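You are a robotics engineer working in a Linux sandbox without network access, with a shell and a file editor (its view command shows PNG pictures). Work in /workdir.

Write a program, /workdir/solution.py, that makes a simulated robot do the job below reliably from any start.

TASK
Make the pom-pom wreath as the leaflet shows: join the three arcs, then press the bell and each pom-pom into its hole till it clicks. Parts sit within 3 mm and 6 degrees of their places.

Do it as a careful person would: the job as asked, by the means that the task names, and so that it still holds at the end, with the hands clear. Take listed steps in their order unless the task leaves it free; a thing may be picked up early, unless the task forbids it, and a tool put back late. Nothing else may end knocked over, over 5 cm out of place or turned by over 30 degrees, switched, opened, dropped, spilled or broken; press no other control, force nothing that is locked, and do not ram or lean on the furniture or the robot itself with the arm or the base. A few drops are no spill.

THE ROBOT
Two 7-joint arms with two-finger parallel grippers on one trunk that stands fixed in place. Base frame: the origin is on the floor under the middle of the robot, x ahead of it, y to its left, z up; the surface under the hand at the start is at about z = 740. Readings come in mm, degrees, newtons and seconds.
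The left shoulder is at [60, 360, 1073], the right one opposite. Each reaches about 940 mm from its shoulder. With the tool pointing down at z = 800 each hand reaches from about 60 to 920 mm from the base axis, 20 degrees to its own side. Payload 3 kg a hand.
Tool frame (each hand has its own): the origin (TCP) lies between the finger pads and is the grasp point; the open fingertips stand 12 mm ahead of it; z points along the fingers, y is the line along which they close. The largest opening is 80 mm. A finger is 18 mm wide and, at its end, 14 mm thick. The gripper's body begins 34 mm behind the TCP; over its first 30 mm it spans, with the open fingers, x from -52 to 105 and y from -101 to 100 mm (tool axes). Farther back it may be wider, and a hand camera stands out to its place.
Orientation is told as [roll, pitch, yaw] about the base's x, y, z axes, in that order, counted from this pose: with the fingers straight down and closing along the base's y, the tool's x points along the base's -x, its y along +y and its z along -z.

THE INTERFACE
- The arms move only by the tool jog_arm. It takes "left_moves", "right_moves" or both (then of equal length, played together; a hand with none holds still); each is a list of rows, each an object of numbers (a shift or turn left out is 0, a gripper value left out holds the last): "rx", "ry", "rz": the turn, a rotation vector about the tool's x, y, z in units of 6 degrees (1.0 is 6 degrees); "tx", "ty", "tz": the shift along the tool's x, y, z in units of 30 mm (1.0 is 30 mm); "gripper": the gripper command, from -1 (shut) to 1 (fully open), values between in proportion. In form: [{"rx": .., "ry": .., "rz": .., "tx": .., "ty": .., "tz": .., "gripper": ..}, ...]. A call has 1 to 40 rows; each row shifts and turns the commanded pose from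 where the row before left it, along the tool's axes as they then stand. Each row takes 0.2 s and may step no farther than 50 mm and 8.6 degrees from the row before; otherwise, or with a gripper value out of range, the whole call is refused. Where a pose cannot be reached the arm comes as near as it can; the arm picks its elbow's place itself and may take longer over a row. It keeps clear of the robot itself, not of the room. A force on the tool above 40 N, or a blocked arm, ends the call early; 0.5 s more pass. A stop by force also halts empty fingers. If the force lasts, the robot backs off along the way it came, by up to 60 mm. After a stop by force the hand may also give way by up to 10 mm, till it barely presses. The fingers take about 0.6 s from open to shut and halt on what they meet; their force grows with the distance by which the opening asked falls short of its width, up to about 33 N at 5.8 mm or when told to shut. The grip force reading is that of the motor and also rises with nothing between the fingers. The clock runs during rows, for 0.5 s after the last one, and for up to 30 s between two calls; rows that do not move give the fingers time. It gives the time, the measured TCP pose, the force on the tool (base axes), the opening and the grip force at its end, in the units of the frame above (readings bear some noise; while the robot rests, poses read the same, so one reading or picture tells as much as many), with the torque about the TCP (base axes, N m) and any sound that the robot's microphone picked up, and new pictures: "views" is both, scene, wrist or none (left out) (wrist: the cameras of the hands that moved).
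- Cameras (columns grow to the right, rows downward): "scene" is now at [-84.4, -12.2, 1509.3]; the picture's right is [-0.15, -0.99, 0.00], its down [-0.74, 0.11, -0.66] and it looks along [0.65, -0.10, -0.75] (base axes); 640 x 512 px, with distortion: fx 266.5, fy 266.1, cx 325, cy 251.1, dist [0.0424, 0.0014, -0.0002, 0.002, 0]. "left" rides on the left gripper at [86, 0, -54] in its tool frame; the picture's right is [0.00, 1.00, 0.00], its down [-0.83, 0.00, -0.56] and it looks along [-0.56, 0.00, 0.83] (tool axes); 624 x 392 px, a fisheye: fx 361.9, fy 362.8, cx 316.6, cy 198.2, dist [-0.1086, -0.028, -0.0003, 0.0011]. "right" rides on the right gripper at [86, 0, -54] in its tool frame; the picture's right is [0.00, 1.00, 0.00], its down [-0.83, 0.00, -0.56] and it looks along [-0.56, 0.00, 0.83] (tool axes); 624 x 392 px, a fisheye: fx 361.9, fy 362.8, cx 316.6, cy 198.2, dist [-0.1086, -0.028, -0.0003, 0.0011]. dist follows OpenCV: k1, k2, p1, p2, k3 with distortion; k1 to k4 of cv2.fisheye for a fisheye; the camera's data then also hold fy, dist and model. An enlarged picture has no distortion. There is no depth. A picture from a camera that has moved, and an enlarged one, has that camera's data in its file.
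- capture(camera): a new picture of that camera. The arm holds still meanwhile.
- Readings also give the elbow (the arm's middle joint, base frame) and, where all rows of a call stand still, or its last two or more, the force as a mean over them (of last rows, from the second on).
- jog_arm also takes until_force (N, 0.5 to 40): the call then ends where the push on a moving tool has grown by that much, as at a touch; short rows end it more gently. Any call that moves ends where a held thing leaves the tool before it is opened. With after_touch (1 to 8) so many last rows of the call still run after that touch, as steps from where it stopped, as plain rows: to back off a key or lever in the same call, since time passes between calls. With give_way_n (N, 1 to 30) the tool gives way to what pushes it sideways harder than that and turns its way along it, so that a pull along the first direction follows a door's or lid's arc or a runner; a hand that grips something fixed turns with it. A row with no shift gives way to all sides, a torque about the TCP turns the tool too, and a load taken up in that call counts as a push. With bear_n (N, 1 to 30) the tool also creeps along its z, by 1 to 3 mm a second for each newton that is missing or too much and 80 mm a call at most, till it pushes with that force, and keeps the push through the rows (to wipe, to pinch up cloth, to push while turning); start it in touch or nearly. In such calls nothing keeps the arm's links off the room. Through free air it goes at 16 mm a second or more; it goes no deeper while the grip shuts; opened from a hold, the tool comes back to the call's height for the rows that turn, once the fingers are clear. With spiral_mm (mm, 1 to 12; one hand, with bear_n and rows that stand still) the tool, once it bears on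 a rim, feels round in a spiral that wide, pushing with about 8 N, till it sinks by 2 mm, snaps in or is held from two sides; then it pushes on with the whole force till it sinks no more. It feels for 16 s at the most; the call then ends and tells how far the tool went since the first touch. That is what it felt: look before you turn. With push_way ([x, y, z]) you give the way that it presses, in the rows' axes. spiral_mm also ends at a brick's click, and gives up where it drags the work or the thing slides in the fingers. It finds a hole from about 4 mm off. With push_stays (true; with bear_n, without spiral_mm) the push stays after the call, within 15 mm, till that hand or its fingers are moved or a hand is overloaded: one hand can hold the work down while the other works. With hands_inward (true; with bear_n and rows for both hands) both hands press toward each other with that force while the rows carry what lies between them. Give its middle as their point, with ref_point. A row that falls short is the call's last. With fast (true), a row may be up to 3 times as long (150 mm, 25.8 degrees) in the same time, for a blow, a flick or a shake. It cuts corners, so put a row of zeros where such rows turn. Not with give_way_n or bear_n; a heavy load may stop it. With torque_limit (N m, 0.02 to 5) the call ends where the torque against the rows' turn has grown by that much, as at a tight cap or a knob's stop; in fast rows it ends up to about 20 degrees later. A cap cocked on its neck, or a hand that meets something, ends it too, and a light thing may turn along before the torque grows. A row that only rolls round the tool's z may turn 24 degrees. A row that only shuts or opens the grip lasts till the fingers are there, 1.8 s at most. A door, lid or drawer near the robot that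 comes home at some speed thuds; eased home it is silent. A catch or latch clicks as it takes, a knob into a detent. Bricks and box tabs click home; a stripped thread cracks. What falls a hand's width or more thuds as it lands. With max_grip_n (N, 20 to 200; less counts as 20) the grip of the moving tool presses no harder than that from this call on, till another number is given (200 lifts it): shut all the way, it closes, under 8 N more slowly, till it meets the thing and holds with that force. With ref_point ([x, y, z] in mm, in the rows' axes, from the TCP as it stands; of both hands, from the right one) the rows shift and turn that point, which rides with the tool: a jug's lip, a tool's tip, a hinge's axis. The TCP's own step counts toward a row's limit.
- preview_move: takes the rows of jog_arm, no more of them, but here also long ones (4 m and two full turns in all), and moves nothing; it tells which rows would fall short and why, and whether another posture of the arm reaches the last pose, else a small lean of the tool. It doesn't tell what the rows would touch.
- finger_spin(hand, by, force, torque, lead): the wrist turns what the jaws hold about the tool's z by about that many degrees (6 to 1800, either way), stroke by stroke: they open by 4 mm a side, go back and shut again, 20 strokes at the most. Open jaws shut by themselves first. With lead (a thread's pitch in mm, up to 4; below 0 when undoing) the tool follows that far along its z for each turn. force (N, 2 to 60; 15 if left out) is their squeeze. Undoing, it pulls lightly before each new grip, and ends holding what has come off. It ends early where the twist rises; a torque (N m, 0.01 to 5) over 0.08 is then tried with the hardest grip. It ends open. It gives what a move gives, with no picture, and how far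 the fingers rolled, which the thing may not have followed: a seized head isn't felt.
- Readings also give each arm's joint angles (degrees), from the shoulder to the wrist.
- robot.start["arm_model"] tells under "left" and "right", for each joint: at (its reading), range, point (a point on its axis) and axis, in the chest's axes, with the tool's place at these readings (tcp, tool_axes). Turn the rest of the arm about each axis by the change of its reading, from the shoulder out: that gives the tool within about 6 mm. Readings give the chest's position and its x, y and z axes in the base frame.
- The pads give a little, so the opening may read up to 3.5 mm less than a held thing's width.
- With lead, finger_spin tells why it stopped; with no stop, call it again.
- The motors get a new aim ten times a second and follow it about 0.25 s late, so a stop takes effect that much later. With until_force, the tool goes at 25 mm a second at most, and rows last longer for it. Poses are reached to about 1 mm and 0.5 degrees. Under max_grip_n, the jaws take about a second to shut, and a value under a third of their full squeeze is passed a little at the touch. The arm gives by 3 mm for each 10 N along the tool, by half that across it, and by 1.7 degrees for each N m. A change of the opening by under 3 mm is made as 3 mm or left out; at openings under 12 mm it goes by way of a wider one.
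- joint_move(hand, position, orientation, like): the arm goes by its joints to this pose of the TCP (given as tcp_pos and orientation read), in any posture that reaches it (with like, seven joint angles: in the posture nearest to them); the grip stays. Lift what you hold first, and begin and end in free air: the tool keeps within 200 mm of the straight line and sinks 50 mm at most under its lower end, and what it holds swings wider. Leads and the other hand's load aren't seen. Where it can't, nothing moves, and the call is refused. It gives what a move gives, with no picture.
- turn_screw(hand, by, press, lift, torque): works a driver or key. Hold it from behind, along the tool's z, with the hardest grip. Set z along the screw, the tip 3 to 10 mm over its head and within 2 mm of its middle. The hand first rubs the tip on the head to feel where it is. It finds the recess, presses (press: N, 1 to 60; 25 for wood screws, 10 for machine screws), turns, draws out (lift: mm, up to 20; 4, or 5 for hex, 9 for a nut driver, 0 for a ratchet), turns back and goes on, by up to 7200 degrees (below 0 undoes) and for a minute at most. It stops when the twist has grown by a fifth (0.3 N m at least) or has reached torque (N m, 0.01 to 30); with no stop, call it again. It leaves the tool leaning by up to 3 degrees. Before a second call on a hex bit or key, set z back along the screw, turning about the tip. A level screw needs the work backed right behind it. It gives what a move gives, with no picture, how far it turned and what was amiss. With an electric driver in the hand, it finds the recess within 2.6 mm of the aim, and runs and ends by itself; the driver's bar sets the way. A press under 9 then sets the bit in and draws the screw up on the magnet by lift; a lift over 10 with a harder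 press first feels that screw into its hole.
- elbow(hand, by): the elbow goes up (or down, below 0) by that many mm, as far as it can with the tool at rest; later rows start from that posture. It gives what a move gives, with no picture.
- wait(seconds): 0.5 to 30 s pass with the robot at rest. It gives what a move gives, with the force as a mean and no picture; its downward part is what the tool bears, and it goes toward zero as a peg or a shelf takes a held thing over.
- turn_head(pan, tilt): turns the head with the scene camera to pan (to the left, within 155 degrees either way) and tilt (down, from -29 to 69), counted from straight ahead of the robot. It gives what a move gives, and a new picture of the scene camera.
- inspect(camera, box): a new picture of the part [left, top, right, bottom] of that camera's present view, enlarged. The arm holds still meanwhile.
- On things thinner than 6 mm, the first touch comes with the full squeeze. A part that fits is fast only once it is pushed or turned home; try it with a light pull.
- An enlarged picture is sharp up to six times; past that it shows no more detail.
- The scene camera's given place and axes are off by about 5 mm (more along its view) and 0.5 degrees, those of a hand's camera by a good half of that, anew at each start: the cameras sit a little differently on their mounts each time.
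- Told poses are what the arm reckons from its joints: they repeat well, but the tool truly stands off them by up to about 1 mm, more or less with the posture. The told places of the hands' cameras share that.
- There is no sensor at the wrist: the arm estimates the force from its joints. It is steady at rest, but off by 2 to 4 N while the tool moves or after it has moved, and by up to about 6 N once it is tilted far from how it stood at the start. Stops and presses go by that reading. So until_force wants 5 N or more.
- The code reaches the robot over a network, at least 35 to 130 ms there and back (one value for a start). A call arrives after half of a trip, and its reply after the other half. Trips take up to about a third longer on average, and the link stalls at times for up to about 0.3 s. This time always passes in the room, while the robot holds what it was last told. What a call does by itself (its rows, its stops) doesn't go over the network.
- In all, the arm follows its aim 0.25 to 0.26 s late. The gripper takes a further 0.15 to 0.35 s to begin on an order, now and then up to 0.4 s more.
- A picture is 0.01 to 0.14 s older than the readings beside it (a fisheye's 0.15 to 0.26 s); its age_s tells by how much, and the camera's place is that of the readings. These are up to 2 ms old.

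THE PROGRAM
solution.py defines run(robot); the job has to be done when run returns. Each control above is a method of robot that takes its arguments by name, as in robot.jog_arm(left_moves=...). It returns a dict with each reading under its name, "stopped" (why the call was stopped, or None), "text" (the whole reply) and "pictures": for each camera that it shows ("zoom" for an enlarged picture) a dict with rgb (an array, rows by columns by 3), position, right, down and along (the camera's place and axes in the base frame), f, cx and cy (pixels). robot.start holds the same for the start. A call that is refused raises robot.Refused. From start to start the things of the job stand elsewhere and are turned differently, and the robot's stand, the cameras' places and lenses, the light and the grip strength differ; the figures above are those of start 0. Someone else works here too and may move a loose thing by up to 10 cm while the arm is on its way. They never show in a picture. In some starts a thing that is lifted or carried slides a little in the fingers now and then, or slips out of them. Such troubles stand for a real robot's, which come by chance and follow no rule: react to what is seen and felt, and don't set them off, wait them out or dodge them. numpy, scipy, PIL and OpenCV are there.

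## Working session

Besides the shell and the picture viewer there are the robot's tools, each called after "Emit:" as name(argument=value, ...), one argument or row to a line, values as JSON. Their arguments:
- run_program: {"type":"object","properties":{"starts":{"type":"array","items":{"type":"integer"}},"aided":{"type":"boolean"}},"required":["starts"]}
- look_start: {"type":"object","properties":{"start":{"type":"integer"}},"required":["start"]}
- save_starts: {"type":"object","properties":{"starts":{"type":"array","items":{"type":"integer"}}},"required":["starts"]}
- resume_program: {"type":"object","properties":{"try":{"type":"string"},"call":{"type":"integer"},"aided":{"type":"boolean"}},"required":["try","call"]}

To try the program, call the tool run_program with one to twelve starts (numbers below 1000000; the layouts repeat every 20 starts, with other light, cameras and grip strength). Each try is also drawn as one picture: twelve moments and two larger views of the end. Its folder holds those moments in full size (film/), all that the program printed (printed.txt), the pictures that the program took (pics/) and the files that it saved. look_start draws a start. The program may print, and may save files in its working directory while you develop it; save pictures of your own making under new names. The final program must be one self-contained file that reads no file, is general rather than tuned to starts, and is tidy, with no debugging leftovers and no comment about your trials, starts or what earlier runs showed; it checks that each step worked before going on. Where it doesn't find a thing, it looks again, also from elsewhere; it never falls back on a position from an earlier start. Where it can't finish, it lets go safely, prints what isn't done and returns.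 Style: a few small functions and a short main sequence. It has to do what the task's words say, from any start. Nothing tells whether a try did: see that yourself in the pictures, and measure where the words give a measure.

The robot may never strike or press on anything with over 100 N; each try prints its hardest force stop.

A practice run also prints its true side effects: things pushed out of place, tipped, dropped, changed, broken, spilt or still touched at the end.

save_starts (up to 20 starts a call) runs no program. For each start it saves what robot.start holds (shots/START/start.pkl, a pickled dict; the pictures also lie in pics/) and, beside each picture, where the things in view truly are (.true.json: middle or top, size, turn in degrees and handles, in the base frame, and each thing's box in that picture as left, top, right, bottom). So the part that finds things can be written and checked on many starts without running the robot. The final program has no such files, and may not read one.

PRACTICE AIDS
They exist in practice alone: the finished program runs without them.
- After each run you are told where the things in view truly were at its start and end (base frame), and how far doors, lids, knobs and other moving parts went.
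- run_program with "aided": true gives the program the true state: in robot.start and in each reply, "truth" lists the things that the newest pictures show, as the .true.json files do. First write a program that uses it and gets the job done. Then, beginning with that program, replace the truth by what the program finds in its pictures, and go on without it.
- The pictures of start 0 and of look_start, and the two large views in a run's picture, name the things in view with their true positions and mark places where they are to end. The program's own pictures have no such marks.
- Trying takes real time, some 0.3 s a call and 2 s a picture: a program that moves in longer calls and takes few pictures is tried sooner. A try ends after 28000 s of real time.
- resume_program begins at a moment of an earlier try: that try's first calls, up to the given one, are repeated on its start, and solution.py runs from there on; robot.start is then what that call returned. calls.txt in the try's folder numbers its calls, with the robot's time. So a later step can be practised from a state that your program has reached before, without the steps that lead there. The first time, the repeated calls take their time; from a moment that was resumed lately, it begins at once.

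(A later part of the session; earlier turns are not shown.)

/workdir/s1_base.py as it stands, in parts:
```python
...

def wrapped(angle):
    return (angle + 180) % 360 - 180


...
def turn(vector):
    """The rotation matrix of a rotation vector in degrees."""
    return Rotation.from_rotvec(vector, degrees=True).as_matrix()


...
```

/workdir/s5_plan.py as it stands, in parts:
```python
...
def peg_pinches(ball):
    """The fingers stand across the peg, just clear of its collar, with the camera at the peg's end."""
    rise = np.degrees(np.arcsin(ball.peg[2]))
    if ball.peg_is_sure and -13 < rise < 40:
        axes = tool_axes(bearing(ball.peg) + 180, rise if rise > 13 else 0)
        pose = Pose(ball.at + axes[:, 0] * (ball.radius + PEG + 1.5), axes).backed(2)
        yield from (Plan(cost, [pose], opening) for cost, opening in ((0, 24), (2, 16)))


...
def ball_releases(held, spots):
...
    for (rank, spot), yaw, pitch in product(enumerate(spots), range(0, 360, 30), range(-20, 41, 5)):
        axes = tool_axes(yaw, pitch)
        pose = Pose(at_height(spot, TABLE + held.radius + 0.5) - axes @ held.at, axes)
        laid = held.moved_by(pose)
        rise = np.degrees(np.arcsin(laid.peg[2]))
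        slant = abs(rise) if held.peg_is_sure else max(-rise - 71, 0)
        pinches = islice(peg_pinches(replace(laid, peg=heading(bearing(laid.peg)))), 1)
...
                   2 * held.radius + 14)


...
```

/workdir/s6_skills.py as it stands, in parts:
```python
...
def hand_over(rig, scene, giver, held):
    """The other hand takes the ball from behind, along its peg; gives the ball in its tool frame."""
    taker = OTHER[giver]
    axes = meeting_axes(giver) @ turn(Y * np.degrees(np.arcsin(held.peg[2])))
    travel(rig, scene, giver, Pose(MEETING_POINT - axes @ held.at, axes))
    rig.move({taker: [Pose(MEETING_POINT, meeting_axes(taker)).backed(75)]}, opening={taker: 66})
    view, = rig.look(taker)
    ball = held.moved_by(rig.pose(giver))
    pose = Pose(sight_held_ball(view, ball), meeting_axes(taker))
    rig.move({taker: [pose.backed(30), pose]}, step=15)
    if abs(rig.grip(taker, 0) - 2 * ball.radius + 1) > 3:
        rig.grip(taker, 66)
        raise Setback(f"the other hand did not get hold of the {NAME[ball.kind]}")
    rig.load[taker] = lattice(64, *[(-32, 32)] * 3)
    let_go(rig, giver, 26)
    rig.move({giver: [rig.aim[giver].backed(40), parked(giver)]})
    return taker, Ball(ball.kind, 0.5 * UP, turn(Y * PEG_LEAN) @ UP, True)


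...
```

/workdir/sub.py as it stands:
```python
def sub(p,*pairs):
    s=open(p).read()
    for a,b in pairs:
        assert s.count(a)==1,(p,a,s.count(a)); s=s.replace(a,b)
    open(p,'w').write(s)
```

```bash
cd /workdir && for s in 81 112 64; do echo == $s; grep -v -E "taker sees|stand_clear|^.* site" runs/045_start$s/log.txt | awk '/STOOD/{p=1} p' | cut -c1-150 | head -48; done
```

```text
== 81
  85.4 c32 STOOD bell [548. 318. 740.] [([547.0, 319.0, 763.0], 0)]
  85.4 c32 SETBACK stood []
 118.2 c47 survey [([556.0, -38.0], 110, 1, False), ([607.0, -214.0], 266, 1, False), ([601.0, -131.0], 16, 1, True)] b543,321? r714,-404 r749,-40 g35
 118.2 c47 FETCH bell [543.7 321.3 757.5] False
 137.0 c50   observe bell True [553.7 306.5 757.5] moved [ 10.  -14.8   0. ] peg 5 el -35 turned 99 False 8
 137.0 c50      truth [547.0, 319.0, 763.0] el -90 err [ 11.6 -12.   -9. ]
 143.2 c52   observe bell True [546.1 318.2 771.2] moved [-7.6 11.7 13.7] peg 91 el -9 turned 81 False 0
 143.2 c52      truth [547.0, 319.0, 763.0] el -90 err [-0.9  5.1  7.3]
 151.4 c54   observe bell True [546.3 317.9 771.2] moved [ 0.2 -0.3 -0.1] peg 148 el -43 turned 60 False -14
 151.4 c54      truth [547.0, 319.0, 763.0] el -90 err [-4.4  1.2  4. ]
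 151.4 c54  aside bell [546.3 317.9 771.2] el -43 False
 156.2 c56   observe bell True [546.4 318.1 771.1] moved [ 0.1  0.2 -0. ] peg -102 el -47 turned 70 False -228
 156.2 c56      truth [547.0, 319.0, 763.0] el -90 err [-1.5 -4.9  3.7]
 163.1 c60   grasped left [546.5 318.4 772. ] [  0.1   0.  -50. ] err [ 0.1  0.3 -0.1] w 33.1 cost -11
 174.5 c66   observe bell False [546. 318. 758.] moved [0. 0. 0.] peg 180 el -70 turned 0 False 0
 174.5 c66 SETBACK the bell is not where it was seen []
 206.8 c81 survey [([556.0, -38.0], 110, 1, False), ([601.0, -131.0], 16, 1, True), ([607.0, -214.0], 266, 1, False)] b637,317 r714,-404 r749,-40 g353
 206.8 c81 FETCH bell [637.5 317.8 757.3] True
 206.8 c81  aside bell [637.5 317.8 757.3] el -32 True
 225.6 c83   observe bell True [636.8 317.1 758.7] moved [-0.7 -0.6  1.4] peg -2 el -30 turned 2 False 523
 225.6 c83      truth [643.0, 318.0, 755.0] el -27 err [-1.  -1.   0.7]
 232.3 c87   grasped left [636.3 316.9 760.1] [  -0.3   -0.3 -149.7] err [-0.5 -0.2  0.4] w 33.4 cost -10
 247.3 c93   observe bell True [594.6 316.1 757.5] moved [ 6.6 -7.9 -0.5] peg 139 el 3 turned 108 True 677
 247.3 c93      truth [591.0, 321.0, 757.0] el 0 err [-0.9 -1.   0.8]
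 250.2 c95   observe bell True [594.3 316.9 758.4] moved [-0.3  0.7  0.9] peg 139 el 3 turned 0 True 1317
 250.2 c95      truth [591.0, 321.0, 757.0] el 0 err [-1.2 -0.2  1.7]
 256.4 c99   grasped left [571.3 336.4 759.8] [ -0.1   0.  -40.8] err [ 0.5 -0.7 -0.6] w 4.8 cost -11
 256.4 c99 FETCHED
 262.6 c103 SETBACK next []
 297.1 c119 survey [([556.0, -36.0], 110, 1, False), ([607.0, -214.0], 264, 1, False), ([600.0, -131.0], 14, 1, True)] b592,312 r713,-404 r749,-40? g3
 314.5 c120   unwind right [-117.2, 63.7, 98.4] [-25.6, -7.5, 1.6] 
 319.8 c122   observe red True [ 713.6 -404.8  760.8] moved [-0.3 -0.3  0.5] peg 13 el 2 turned 6 True 772
 319.8 c122      truth [720.0, -402.0, 760.0] el 0 err [-0.5 -1.4  1. ]
 326.0 c126   grasped right [ 746.5 -397.4  762.3] [   0.4    0.1 -166.7] err [ 0.3 -0.4 -0.5] w 4.6 cost -5
 346.6 c136    jog  left [508.8 304.8 773.3]  F [2.9, 0.4, 0.8] w 38.2 ['touch']
 349.0 c138 STOOD red [508. 304. 740.] [([507.0, 307.0, 766.0], 0)]
 349.0 c138 SETBACK stood []
 380.8 c153 survey [([556.0, -36.0], 110, 1, False), ([601.0, -131.0], 16, 1, True), ([607.0, -214.0], 264, 1, False)] b592,312 r748,-39 r501,310? g35
 380.8 c153 FETCH red [501.4 310.6 760. ] False
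 398.0 c155   observe red True [507.1 291.8 760. ] moved [  5.7 -18.9  -0. ] peg -84 el -14 turned 117 False 0
 398.0 c155      truth [507.0, 307.0, 766.0] el -90 err [  0.6 -21.1  -7.4]
 405.0 c157   observe red True [506.  305.8 774.1] moved [-1.1 14.  14.1] peg 90 el -9 turned 156 False 0
 405.0 c157      truth [507.0, 307.0, 766.0] el -90 err [-1.1  4.7  7.1]
 409.4 c159   observe red True [505.9 306.2 774. ] moved [-0.   0.4 -0.1] peg 46 el -38 turned 49 False 0
 409.4 c159      truth [507.0, 307.0, 766.0] el -90 err [2.2 2.6 4.3]
 409.4 c159  aside red [505.9 306.2 774. ] el -38 False
 414.0 c161   observe red True [506.1 306.1 774.1] moved [ 0.2 -0.1  0. ] peg 25 el -48 turned 18 False -164
 414.0 c161      truth [507.0, 307.0, 766.0] el -90 err [2.7 0.8 3.6]
== 112
  97.7 c42 STOOD red [510. 206. 740.] [([509.0, 208.0, 766.0], 0)]
  97.7 c42 SETBACK stood []
 131.3 c58 survey [([682.0, -58.0], 272, 1, False), ([701.0, 19.0], 16, 1, True), ([597.0, 52.0], 84, 1, False)] b843,-246 r819,285 r505,206? g672,-37
 131.3 c58 FETCH red [505.5 206.4 762.3] False
 147.8 c60   observe red True [508.4 194.8 760. ] moved [  2.9 -11.6  -2.3] peg -95 el -15 turned 45 False 0
 147.8 c60      truth [509.0, 208.0, 766.0] el -90 err [ -1.1 -18.9  -7.6]
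 154.7 c63   observe red True [508.1 207.2 773. ] moved [-0.3 12.4 13. ] peg 90 el -9 turned 155 False 0
 154.7 c63      truth [509.0, 208.0, 766.0] el -90 err [-0.9  5.1  6. ]
 163.0 c66   observe red True [508.1 207.6 772.9] moved [-0.1  0.4 -0.1] peg 44 el -38 turned 50 False 0
 163.0 c66      truth [509.0, 208.0, 766.0] el -90 err [2.4 2.9 3.2]
 163.0 c66  aside red [508.1 207.6 772.9] el -38 False
 166.8 c68   observe red True [508.2 207.5 773. ] moved [ 0.2 -0.1  0.1] peg 25 el -48 turned 17 False -57
 166.8 c68      truth [509.0, 208.0, 766.0] el -90 err [2.8 1.2 2.5]
 173.9 c72   grasped left [508.5 207.4 774.2] [ -0.1   0.  -60.3] err [ 0.3 -0.1  0.2] w 38.9 cost -11
 185.9 c78   observe red False [510.  206.  760.5] moved [0. 0. 0.] peg 180 el -70 turned 0 False 0
 185.9 c78 SETBACK the red pom-pom is not where it was seen []
 220.7 c94 survey [([682.0, -58.0], 272, 1, False), ([700.0, 21.0], 14, 1, True), ([597.0, 52.0], 84, 1, False)] b843,-247 r556,207 r819,284 g804,171 
 220.7 c94 FETCH red [556.7 207.2 760.7] True
 220.7 c94  aside red [556.7 207.2 760.7] el 54 True
 240.7 c97   observe red True [556.6 206.6 760.5] moved [-0.2 -0.6 -0.1] peg 176 el 54 turned 0 True 1157
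 240.7 c97      truth [554.0, 208.0, 765.0] el 55 err [-1.  -1.2  0.4]
 247.4 c101   grasped left [557.1 206.7 761.8] [  0.   -0.1 159.9] err [0.5 0.1 0.3] w 38.7 cost -5
 268.8 c108   observe red True [534.4 227.7 760. ] moved [ 0.4 -6.3 -0.5] peg 89 el 27 turned 15 True 747
 268.8 c108      truth [534.0, 234.0, 763.0] el 26 err [ 0.5 -1.  -0.3]
 275.1 c112   grasped left [534.9 256.5 777.2] [  0.2  26.4 -90.5] err [ 0.1 -0.2  0.4] w 4.7 cost -11
 275.1 c112 FETCHED
 280.3 c114    jog  left [531.2 252.1 761.7]  F [-1.2, -0.4, -0.8] w 4.7 ['touch']
 282.7 c116 SETBACK next []
 316.9 c131 survey [([700.0, 21.0], 14, 1, True), ([682.0, -58.0], 272, 1, False), ([597.0, 52.0], 84, 1, False)] b843,-246 r554,227 r819,285 g672,-37
 333.9 c133   observe white True [ 541.8 -213.5  759. ] moved [-0.6 -0.  -0.1] peg -86 el 3 turned 4 True 913
 333.9 c133      truth [542.0, -220.0, 760.0] el 0 err [ 0.3  0.5 -0.6]
 340.0 c137   grasped right [ 544.2 -247.   761. ] [-0.2  0.4 94.3] err [-0.  -0.1 -0. ] w 4.9 cost -11
 357.5 c146   unwind right [-119.8, 50.8, 100.5] [-24.1, -7.5, 0.0] 
 361.9 c148    jog  left [479.8 184.  773.9]  F [-1.5, -1.3, 0.7] w 38.9 ['touch']
 364.3 c150 STOOD white [480. 184. 740.] [([480.0, 185.0, 766.0], 0)]
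 364.3 c150 SETBACK stood []
 398.1 c166 survey [([682.0, -58.0], 272, 1, False), ([701.0, 19.0], 16, 1, True), ([595.0, 52.0], 84, 1, False)] b842,-246? r554,227 r820,284 g671,-3
 398.1 c166 FETCH white [476.3 184.1 762. ] False
 414.3 c168   observe white True [479.8 172.2 760. ] moved [  3.6 -11.9  -2. ] peg -95 el -15 turned 60 False 0
 414.3 c168      truth [480.0, 185.0, 766.0] el -90 err [ -0.7 -18.5  -7.6]
 421.0 c171   observe white True [479.4 184.6 773.1] moved [-0.4 12.4 13.1] peg 90 el -9 turned 155 False 0
 421.0 c171      truth [480.0, 185.0, 766.0] el -90 err [-0.6  5.6  6.1]
 429.1 c174   observe white True [479.3 185.2 772.8] moved [-0.1  0.5 -0.2] peg 46 el -38 turned 49 False 0
 429.1 c174      truth [480.0, 185.0, 766.0] el -90 err [2.5 3.6 3.1]
 429.1 c174  aside white [479.3 185.2 772.8] el -38 False
 433.2 c176   observe white True [479.4 185.1 772.9] moved [ 0.1 -0.1  0.1] peg 25 el -48 turned 18 False -110
 433.2 c176      truth [480.0, 185.0, 766.0] el -90 err [3.  1.8 2.4]
 439.5 c180   grasped left [479.8 185.3 773.9] [ -0.2   0.  -70. ] err [ 0.4  0.2 -0. ] w 38.7 cost -11
== 64
  80.0 c32 STOOD white [542. 386. 740.] [([541.0, 387.0, 766.0], 0)]
  80.0 c32 SETBACK stood []
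 111.6 c47 survey [([675.0, -212.0], 266, 1, False), ([592.0, -133.0], 34, 1, True), ([536.0, -71.0], 112, 1, False)] b590,-309 r567,291 r767,-404 g60
 111.6 c47 FETCH white [537.  394.5 760. ] False
 129.7 c49   observe white True [547.7 375.2 760. ] moved [ 10.7 -19.3  -0. ] peg -52 el -13 turned 136 False 0
 129.7 c49      truth [541.0, 387.0, 766.0] el -90 err [ 10.3 -16.4  -7.3]
 135.9 c51   observe white True [540.4 387.8 773.9] moved [-7.3 12.6 13.9] peg 98 el -12 turned 141 False 0
 135.9 c51      truth [541.0, 387.0, 766.0] el -90 err [-1.4  6.6  6.7]
 144.0 c53   observe white True [540.4 387.6 773.9] moved [ 0.1 -0.2  0. ] peg 146 el -43 turned 52 False -10
 144.0 c53      truth [541.0, 387.0, 766.0] el -90 err [-4.2  3.   3.8]
 144.0 c53  aside white [540.4 387.6 773.9] el -43 False
 149.1 c55   observe white True [540.5 387.6 774. ] moved [0.1 0.  0.1] peg 143 el -47 turned 5 False -247
 149.1 c55      truth [541.0, 387.0, 766.0] el -90 err [-3.7  3.1  3.6]
 155.8 c59   grasped left [540.3 387.8 775.1] [  0.1  -0.1 -40.2] err [-0.2  0.2  0.1] w 37.8 cost -11
 165.4 c65   observe white True [578.3 362.6 760. ] moved [ 36.3 -25.4  -0.5] peg 138 el 61 turned 131 True 547
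 165.4 c65      truth [579.0, 364.0, 765.0] el 55 err [-2.9  0.6  0.2]
 165.4 c65  aside white [578.3 362.6 760. ] el 61 True
 172.1 c67   observe white True [580.9 361.9 758.8] moved [ 2.6 -0.6 -1.2] peg 147 el 58 turned 5 True 609
 172.1 c67      truth [579.0, 364.0, 765.0] el 55 err [-0.7 -0.3 -1.1]
 178.6 c71   grasped left [580.8 361.7 759.8] [ -0.1 -12.1 110. ] err [-0.2 -0.   0. ] w 38.1 cost -4
 198.0 c77   observe white True [566.8 442.1 760. ] moved [-1.2 -1.9 -0.5] peg -100 el 4 turned 7 True 680
 198.0 c77      truth [566.0, 434.0, 760.0] el 0 err [-0.2  2.2  0.4]
 204.2 c81   grasped left [561.2 408.6 762.3] [ 0.  -0.1 79.9] err [ 0.1 -0.5  0.3] w 4.3 cost -10
 204.2 c81 FETCHED
 211.1 c83    jog  left [560.7 408.4 762. ]  F [-0.5, -0.1, 2.0] w 4.3 ['touch']
 213.5 c85 SETBACK next []
 246.6 c100 survey [([675.0, -212.0], 266, 1, False), ([592.0, -133.0], 34, 1, True), ([536.0, -71.0], 112, 1, False)] b590,-309 r567,291 r767,-404 g6
 265.6 c103   observe white True [586.1  17.2 771.9] moved [-0.6  0.5 -0.4] peg 77 el -4 turned 0 True 441
 265.6 c103      truth [588.0, 24.0, 772.0] el 0 err [-0.6 -1.  -0.5]
 271.7 c107   grasped left [593.1  50.3 774.2] [   0.1    0.2 -102.8] err [-0.4  0.4  0.3] w 4.3 cost -11
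 289.6 c116   unwind left [-128.3, 28.6, 107.9] [-26.7, -7.5, 2.7] 
 294.0 c118    jog  right [ 561.6 -194.4  772.7]  F [-1.7, -0.4, 2.2] w 38.9 ['touch']
 296.4 c120 STOOD white [ 562. -194.  740.] [([561.0, -194.0, 766.0], 0)]
 296.4 c120 SETBACK stood []
 330.3 c135 survey [([675.0, -212.0], 266, 1, False), ([592.0, -133.0], 34, 1, True), ([536.0, -71.0], 112, 1, False)] b590,-309 r567,291 r767,-404 g6
 330.3 c135 FETCH white [ 561.3 -193.3  768.1] False
 346.8 c137   observe white True [ 561.4 -192.5  771.4] moved [0.1 0.9 3.3] peg 25 el -48 turned 0 False -41
 346.8 c137      truth [561.0, -194.0, 766.0] el -90 err [4.  3.2 0.9]
 353.7 c140   observe white True [ 560.4 -193.4  773. ] moved [-1.  -0.9  1.6] peg -27 el -48 turned 34 False -213
 353.7 c140      truth [561.0, -194.0, 766.0] el -90 err [ 3.  -1.3  2.6]
 361.8 c143   observe white True [ 560.4 -193.7  772.8] moved [-0.1 -0.3 -0.2] peg 116 el -47 turned 80 False -254
 361.8 c143      truth [561.0, -194.0, 766.0] el -90 err [-2.4  3.9  2.4]
 361.8 c143  aside white [ 560.4 -193.7  772.8] el -47 False
 366.4 c145   observe white True [ 560.3 -193.7  772.8] moved [-0.  0.  0.] peg 116 el -47 turned 0 False -254
 366.4 c145      truth [561.0, -194.0, 766.0] el -90 err [-2.4  4.   2.4]
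 373.0 c149   grasped right [ 560.3 -194.   773.6] [ 0.2 -0.1 60. ] err [-0.  -0.3 -0.2] w 37.5 cost -11
 381.5 c155   observe white False [ 562.  -194.   760.5] moved [0. 0. 0.] peg 60 el -70 turned 0 False 0
 381.5 c155 SETBACK the white pom-pom is not where it was seen []
```

```bash
cd /workdir && python3 - <<'E'
from sub import sub
sub('s1_base.py',
('''def wrapped(angle):''','''def elevation(vector):
    return np.degrees(np.arctan2(vector[2], np.hypot(vector[0], vector[1])))


def wrapped(angle):'''))
sub('s5_plan.py',
('''    rise = np.degrees(np.arcsin(ball.peg[2]))
''','''    rise = elevation(ball.peg)
'''),
('''        rise = np.degrees(np.arcsin(laid.peg[2]))
        slant = abs(rise) if held.peg_is_sure else max(-rise - 71, 0)
''','''        slant = abs(elevation(laid.peg)) if held.peg_is_sure else max(-elevation(laid.peg) - 71, 0)
'''))
sub('s6_skills.py',
('turn(Y * np.degrees(np.arcsin(held.peg[2])))','turn(Y * elevation(held.peg))'))
E
grep -n "arcsin\|arccos" s[1-7]_*.py; ./build.sh && awk 'length>120' solution.py; python3 -m pyflakes solution.py 2>&1 | head; cp solution.py final_046.py; diff final_038.py solution.py
```

```text
s4_rig.py:18:    lean = axis / (np.linalg.norm(axis) + 1e-9) * np.degrees(np.arccos(np.clip(-along[2], -1, 1)))
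s5_plan.py:208:        axes = turn(unit(np.cross(UP, peg) + 1e-9) * np.degrees(np.arccos(-peg[2]))) @ axes
1668 solution.py
python3.13: No module named pyflakes
60a61,64
> def elevation(vector):
>     return np.degrees(np.arctan2(vector[2], np.hypot(vector[0], vector[1])))
> 
> 
495d498
<     unclicked: list = field(default_factory=list)
599,600c602,603
< def fit_frame(view, frame, count, reach=12.0, tilt_slack=0.3, height_slack=1.0):
<     """Refine the frame of an arc, or of joined ones, by its holes; also gives which of them show."""
---
> def fit_frame(view, frame, count, seated=(), reach=12.0, tilt_slack=0.3, height_slack=1.0):
>     """Refine the frame of an arc, or of joined ones, by its open holes; also gives which of them show."""
603a607,608
>     for ball in seated:
>         found = found[level_distance(found, ball.at) > ball.radius]
783a789,794
> def crosses(sighting, view, point):
>     """Whether an earlier line of sight meets a view's line to a point, and at about that point's height."""
>     crossing = nearest_to_rays([(*sighting[:2], 10), (view.at, point, 10)], point[2])
>     return np.linalg.norm(np.cross(crossing - view.at, unit(point - view.at))) < 1 and abs(crossing - point)[2] < 20
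> 
> 
785c796
<     """Take in a close look at a ball, which may have moved a little; tells whether it shows the ball."""
---
>     """Take in a close look at a ball, which may have moved or lie higher; tells whether it shows the ball."""
790c801,802
<         ball.sightings, ball.evidence = [], 0.0
---
>         ball.sightings = [sighting for sighting in ball.sightings if sighting[2] > 2 and crosses(sighting, view, point)]
>         ball.evidence = 0.0
1033c1045
<     rise = np.degrees(np.arcsin(ball.peg[2]))
---
>     rise = elevation(ball.peg)
1058c1070
<     """Ways to put a ball, given in the tool frame, down with its peg level and open to a pinch."""
---
>     """Ways to put a ball, given in the tool frame, down with its peg level and open to a pinch, or else tipped."""
1063c1075
<         rise = np.degrees(np.arcsin(laid.peg[2])) * held.peg_is_sure
---
>         slant = abs(elevation(laid.peg)) if held.peg_is_sure else max(-elevation(laid.peg) - 71, 0)
1065c1077
<         yield Plan(rank + abs(rise) / 2 + abs(pitch) / 20, [pose] + [pinch.poses[0] for pinch in pinches],
---
>         yield Plan(rank + slant / 2 + abs(pitch) / 20, [pose] + [pinch.poses[0] for pinch in pinches],
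1286,1287c1298,1300
<     hand = plan.hand
<     held = ball.moved_by(plan.poses[0].inverse())
---
>     if not ball.peg_is_sure:  # the ball may stand on it
>         ball.peg = -UP
>     hand, held = plan.hand, ball.moved_by(plan.poses[0].inverse())
1458c1471
<     for _ in range(12):
---
>     for attempt in range(12):
1463c1476,1477
<         if not ball.peg_is_sure and len(close_views(ball)) < 3 and (plan := choose(Room(scene), ball_views(ball))):
---
>         worth_a_look = not ball.peg_is_sure and len(close_views(ball)) < 3 and attempt % 4 < 3
>         if worth_a_look and (plan := choose(Room(scene), ball_views(ball))):
1473c1487
<     axes = meeting_axes(giver) @ turn(Y * np.degrees(np.arcsin(held.peg[2])))
---
>     axes = meeting_axes(giver) @ turn(Y * elevation(held.peg))
1502a1517,1527
> def with_tip_at(held, tip):
>     """A held ball whose tip shows at that point: the first millimetre off is a slide, the rest a turn."""
>     slide = (tip - held.tip) / max(np.linalg.norm(tip - held.tip), 1)
>     held = deepened(replace(held, at=held.at + slide), -slide @ held.peg / 2)
>     sight = unit(tip - CAMERA_AT)
>     across = np.cross(sight, np.cross(tip - held.at, sight)) / (held.radius + PEG)
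>     if across @ across > 0.9:
>         raise Setback(f"the {NAME[held.kind]} sits askew in the fingers")
>     return replace(held, peg=across + sight * np.sqrt(1 - across @ across))
> 
> 
1512,1513c1537
<     shift = rig.pose(hand).to_tool(tip) - held.tip
<     return deepened(replace(held, at=held.at + shift), -shift @ held.peg / 2)  # it is off sideways more than in depth
---
>     return with_tip_at(held, rig.pose(hand).to_tool(tip))
1518c1542
<     frame, shown = fit_frame(*rig.look(hand), scene.ring.frame, 3)
---
>     frame, shown = fit_frame(*rig.look(hand), scene.ring.frame, 3, scene.seated())
1542c1566
<     rig.aim[hand], rig.sounds = rig.pose(hand), ""
---
>     rig.aim[hand], rig.sounds, width = rig.pose(hand), "", rig.opening(hand)
1545,1547c1569,1570
<         clicked = "snap" in rig.sounds
<         if clicked or not tries_left or not IN_HOLE[0] < short < IN_HOLE[1]:
<             return clicked, short
---
>         if "snap" in rig.sounds or not IN_HOLE[0] < short < IN_HOLE[1]:
>             return "snap" in rig.sounds, short
1549c1572,1574
<         rig.grip(hand, 0)
---
>         if not tries_left or abs(rig.grip(hand, 0) - width) > 2:
>             let_go(rig, hand, 2 * held.radius + 10)
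>             raise Setback(f"the {NAME[held.kind]} did not click")
1553c1578
<     """Aim the peg at hole k, feel round about till it goes in, and press; tells whether it clicked."""
---
>     """Aim the peg at hole k, feel round about till it goes in, and press till it clicks."""
1561,1562c1586,1587
<             if clicked or IN_HOLE[0] < short < IN_HOLE[1]:
<                 return clicked
---
>             if clicked:
>                 return
1579,1580c1604
<     if not seat_ball(rig, scene, hand, held, k):
<         scene.unclicked.append(k)
---
>     seat_ball(rig, scene, hand, held, k)
1627d1650
<     undone += [f"the {NAME[scene.filled[k]]} in hole {k} did not click" for k in scene.unclicked]
```

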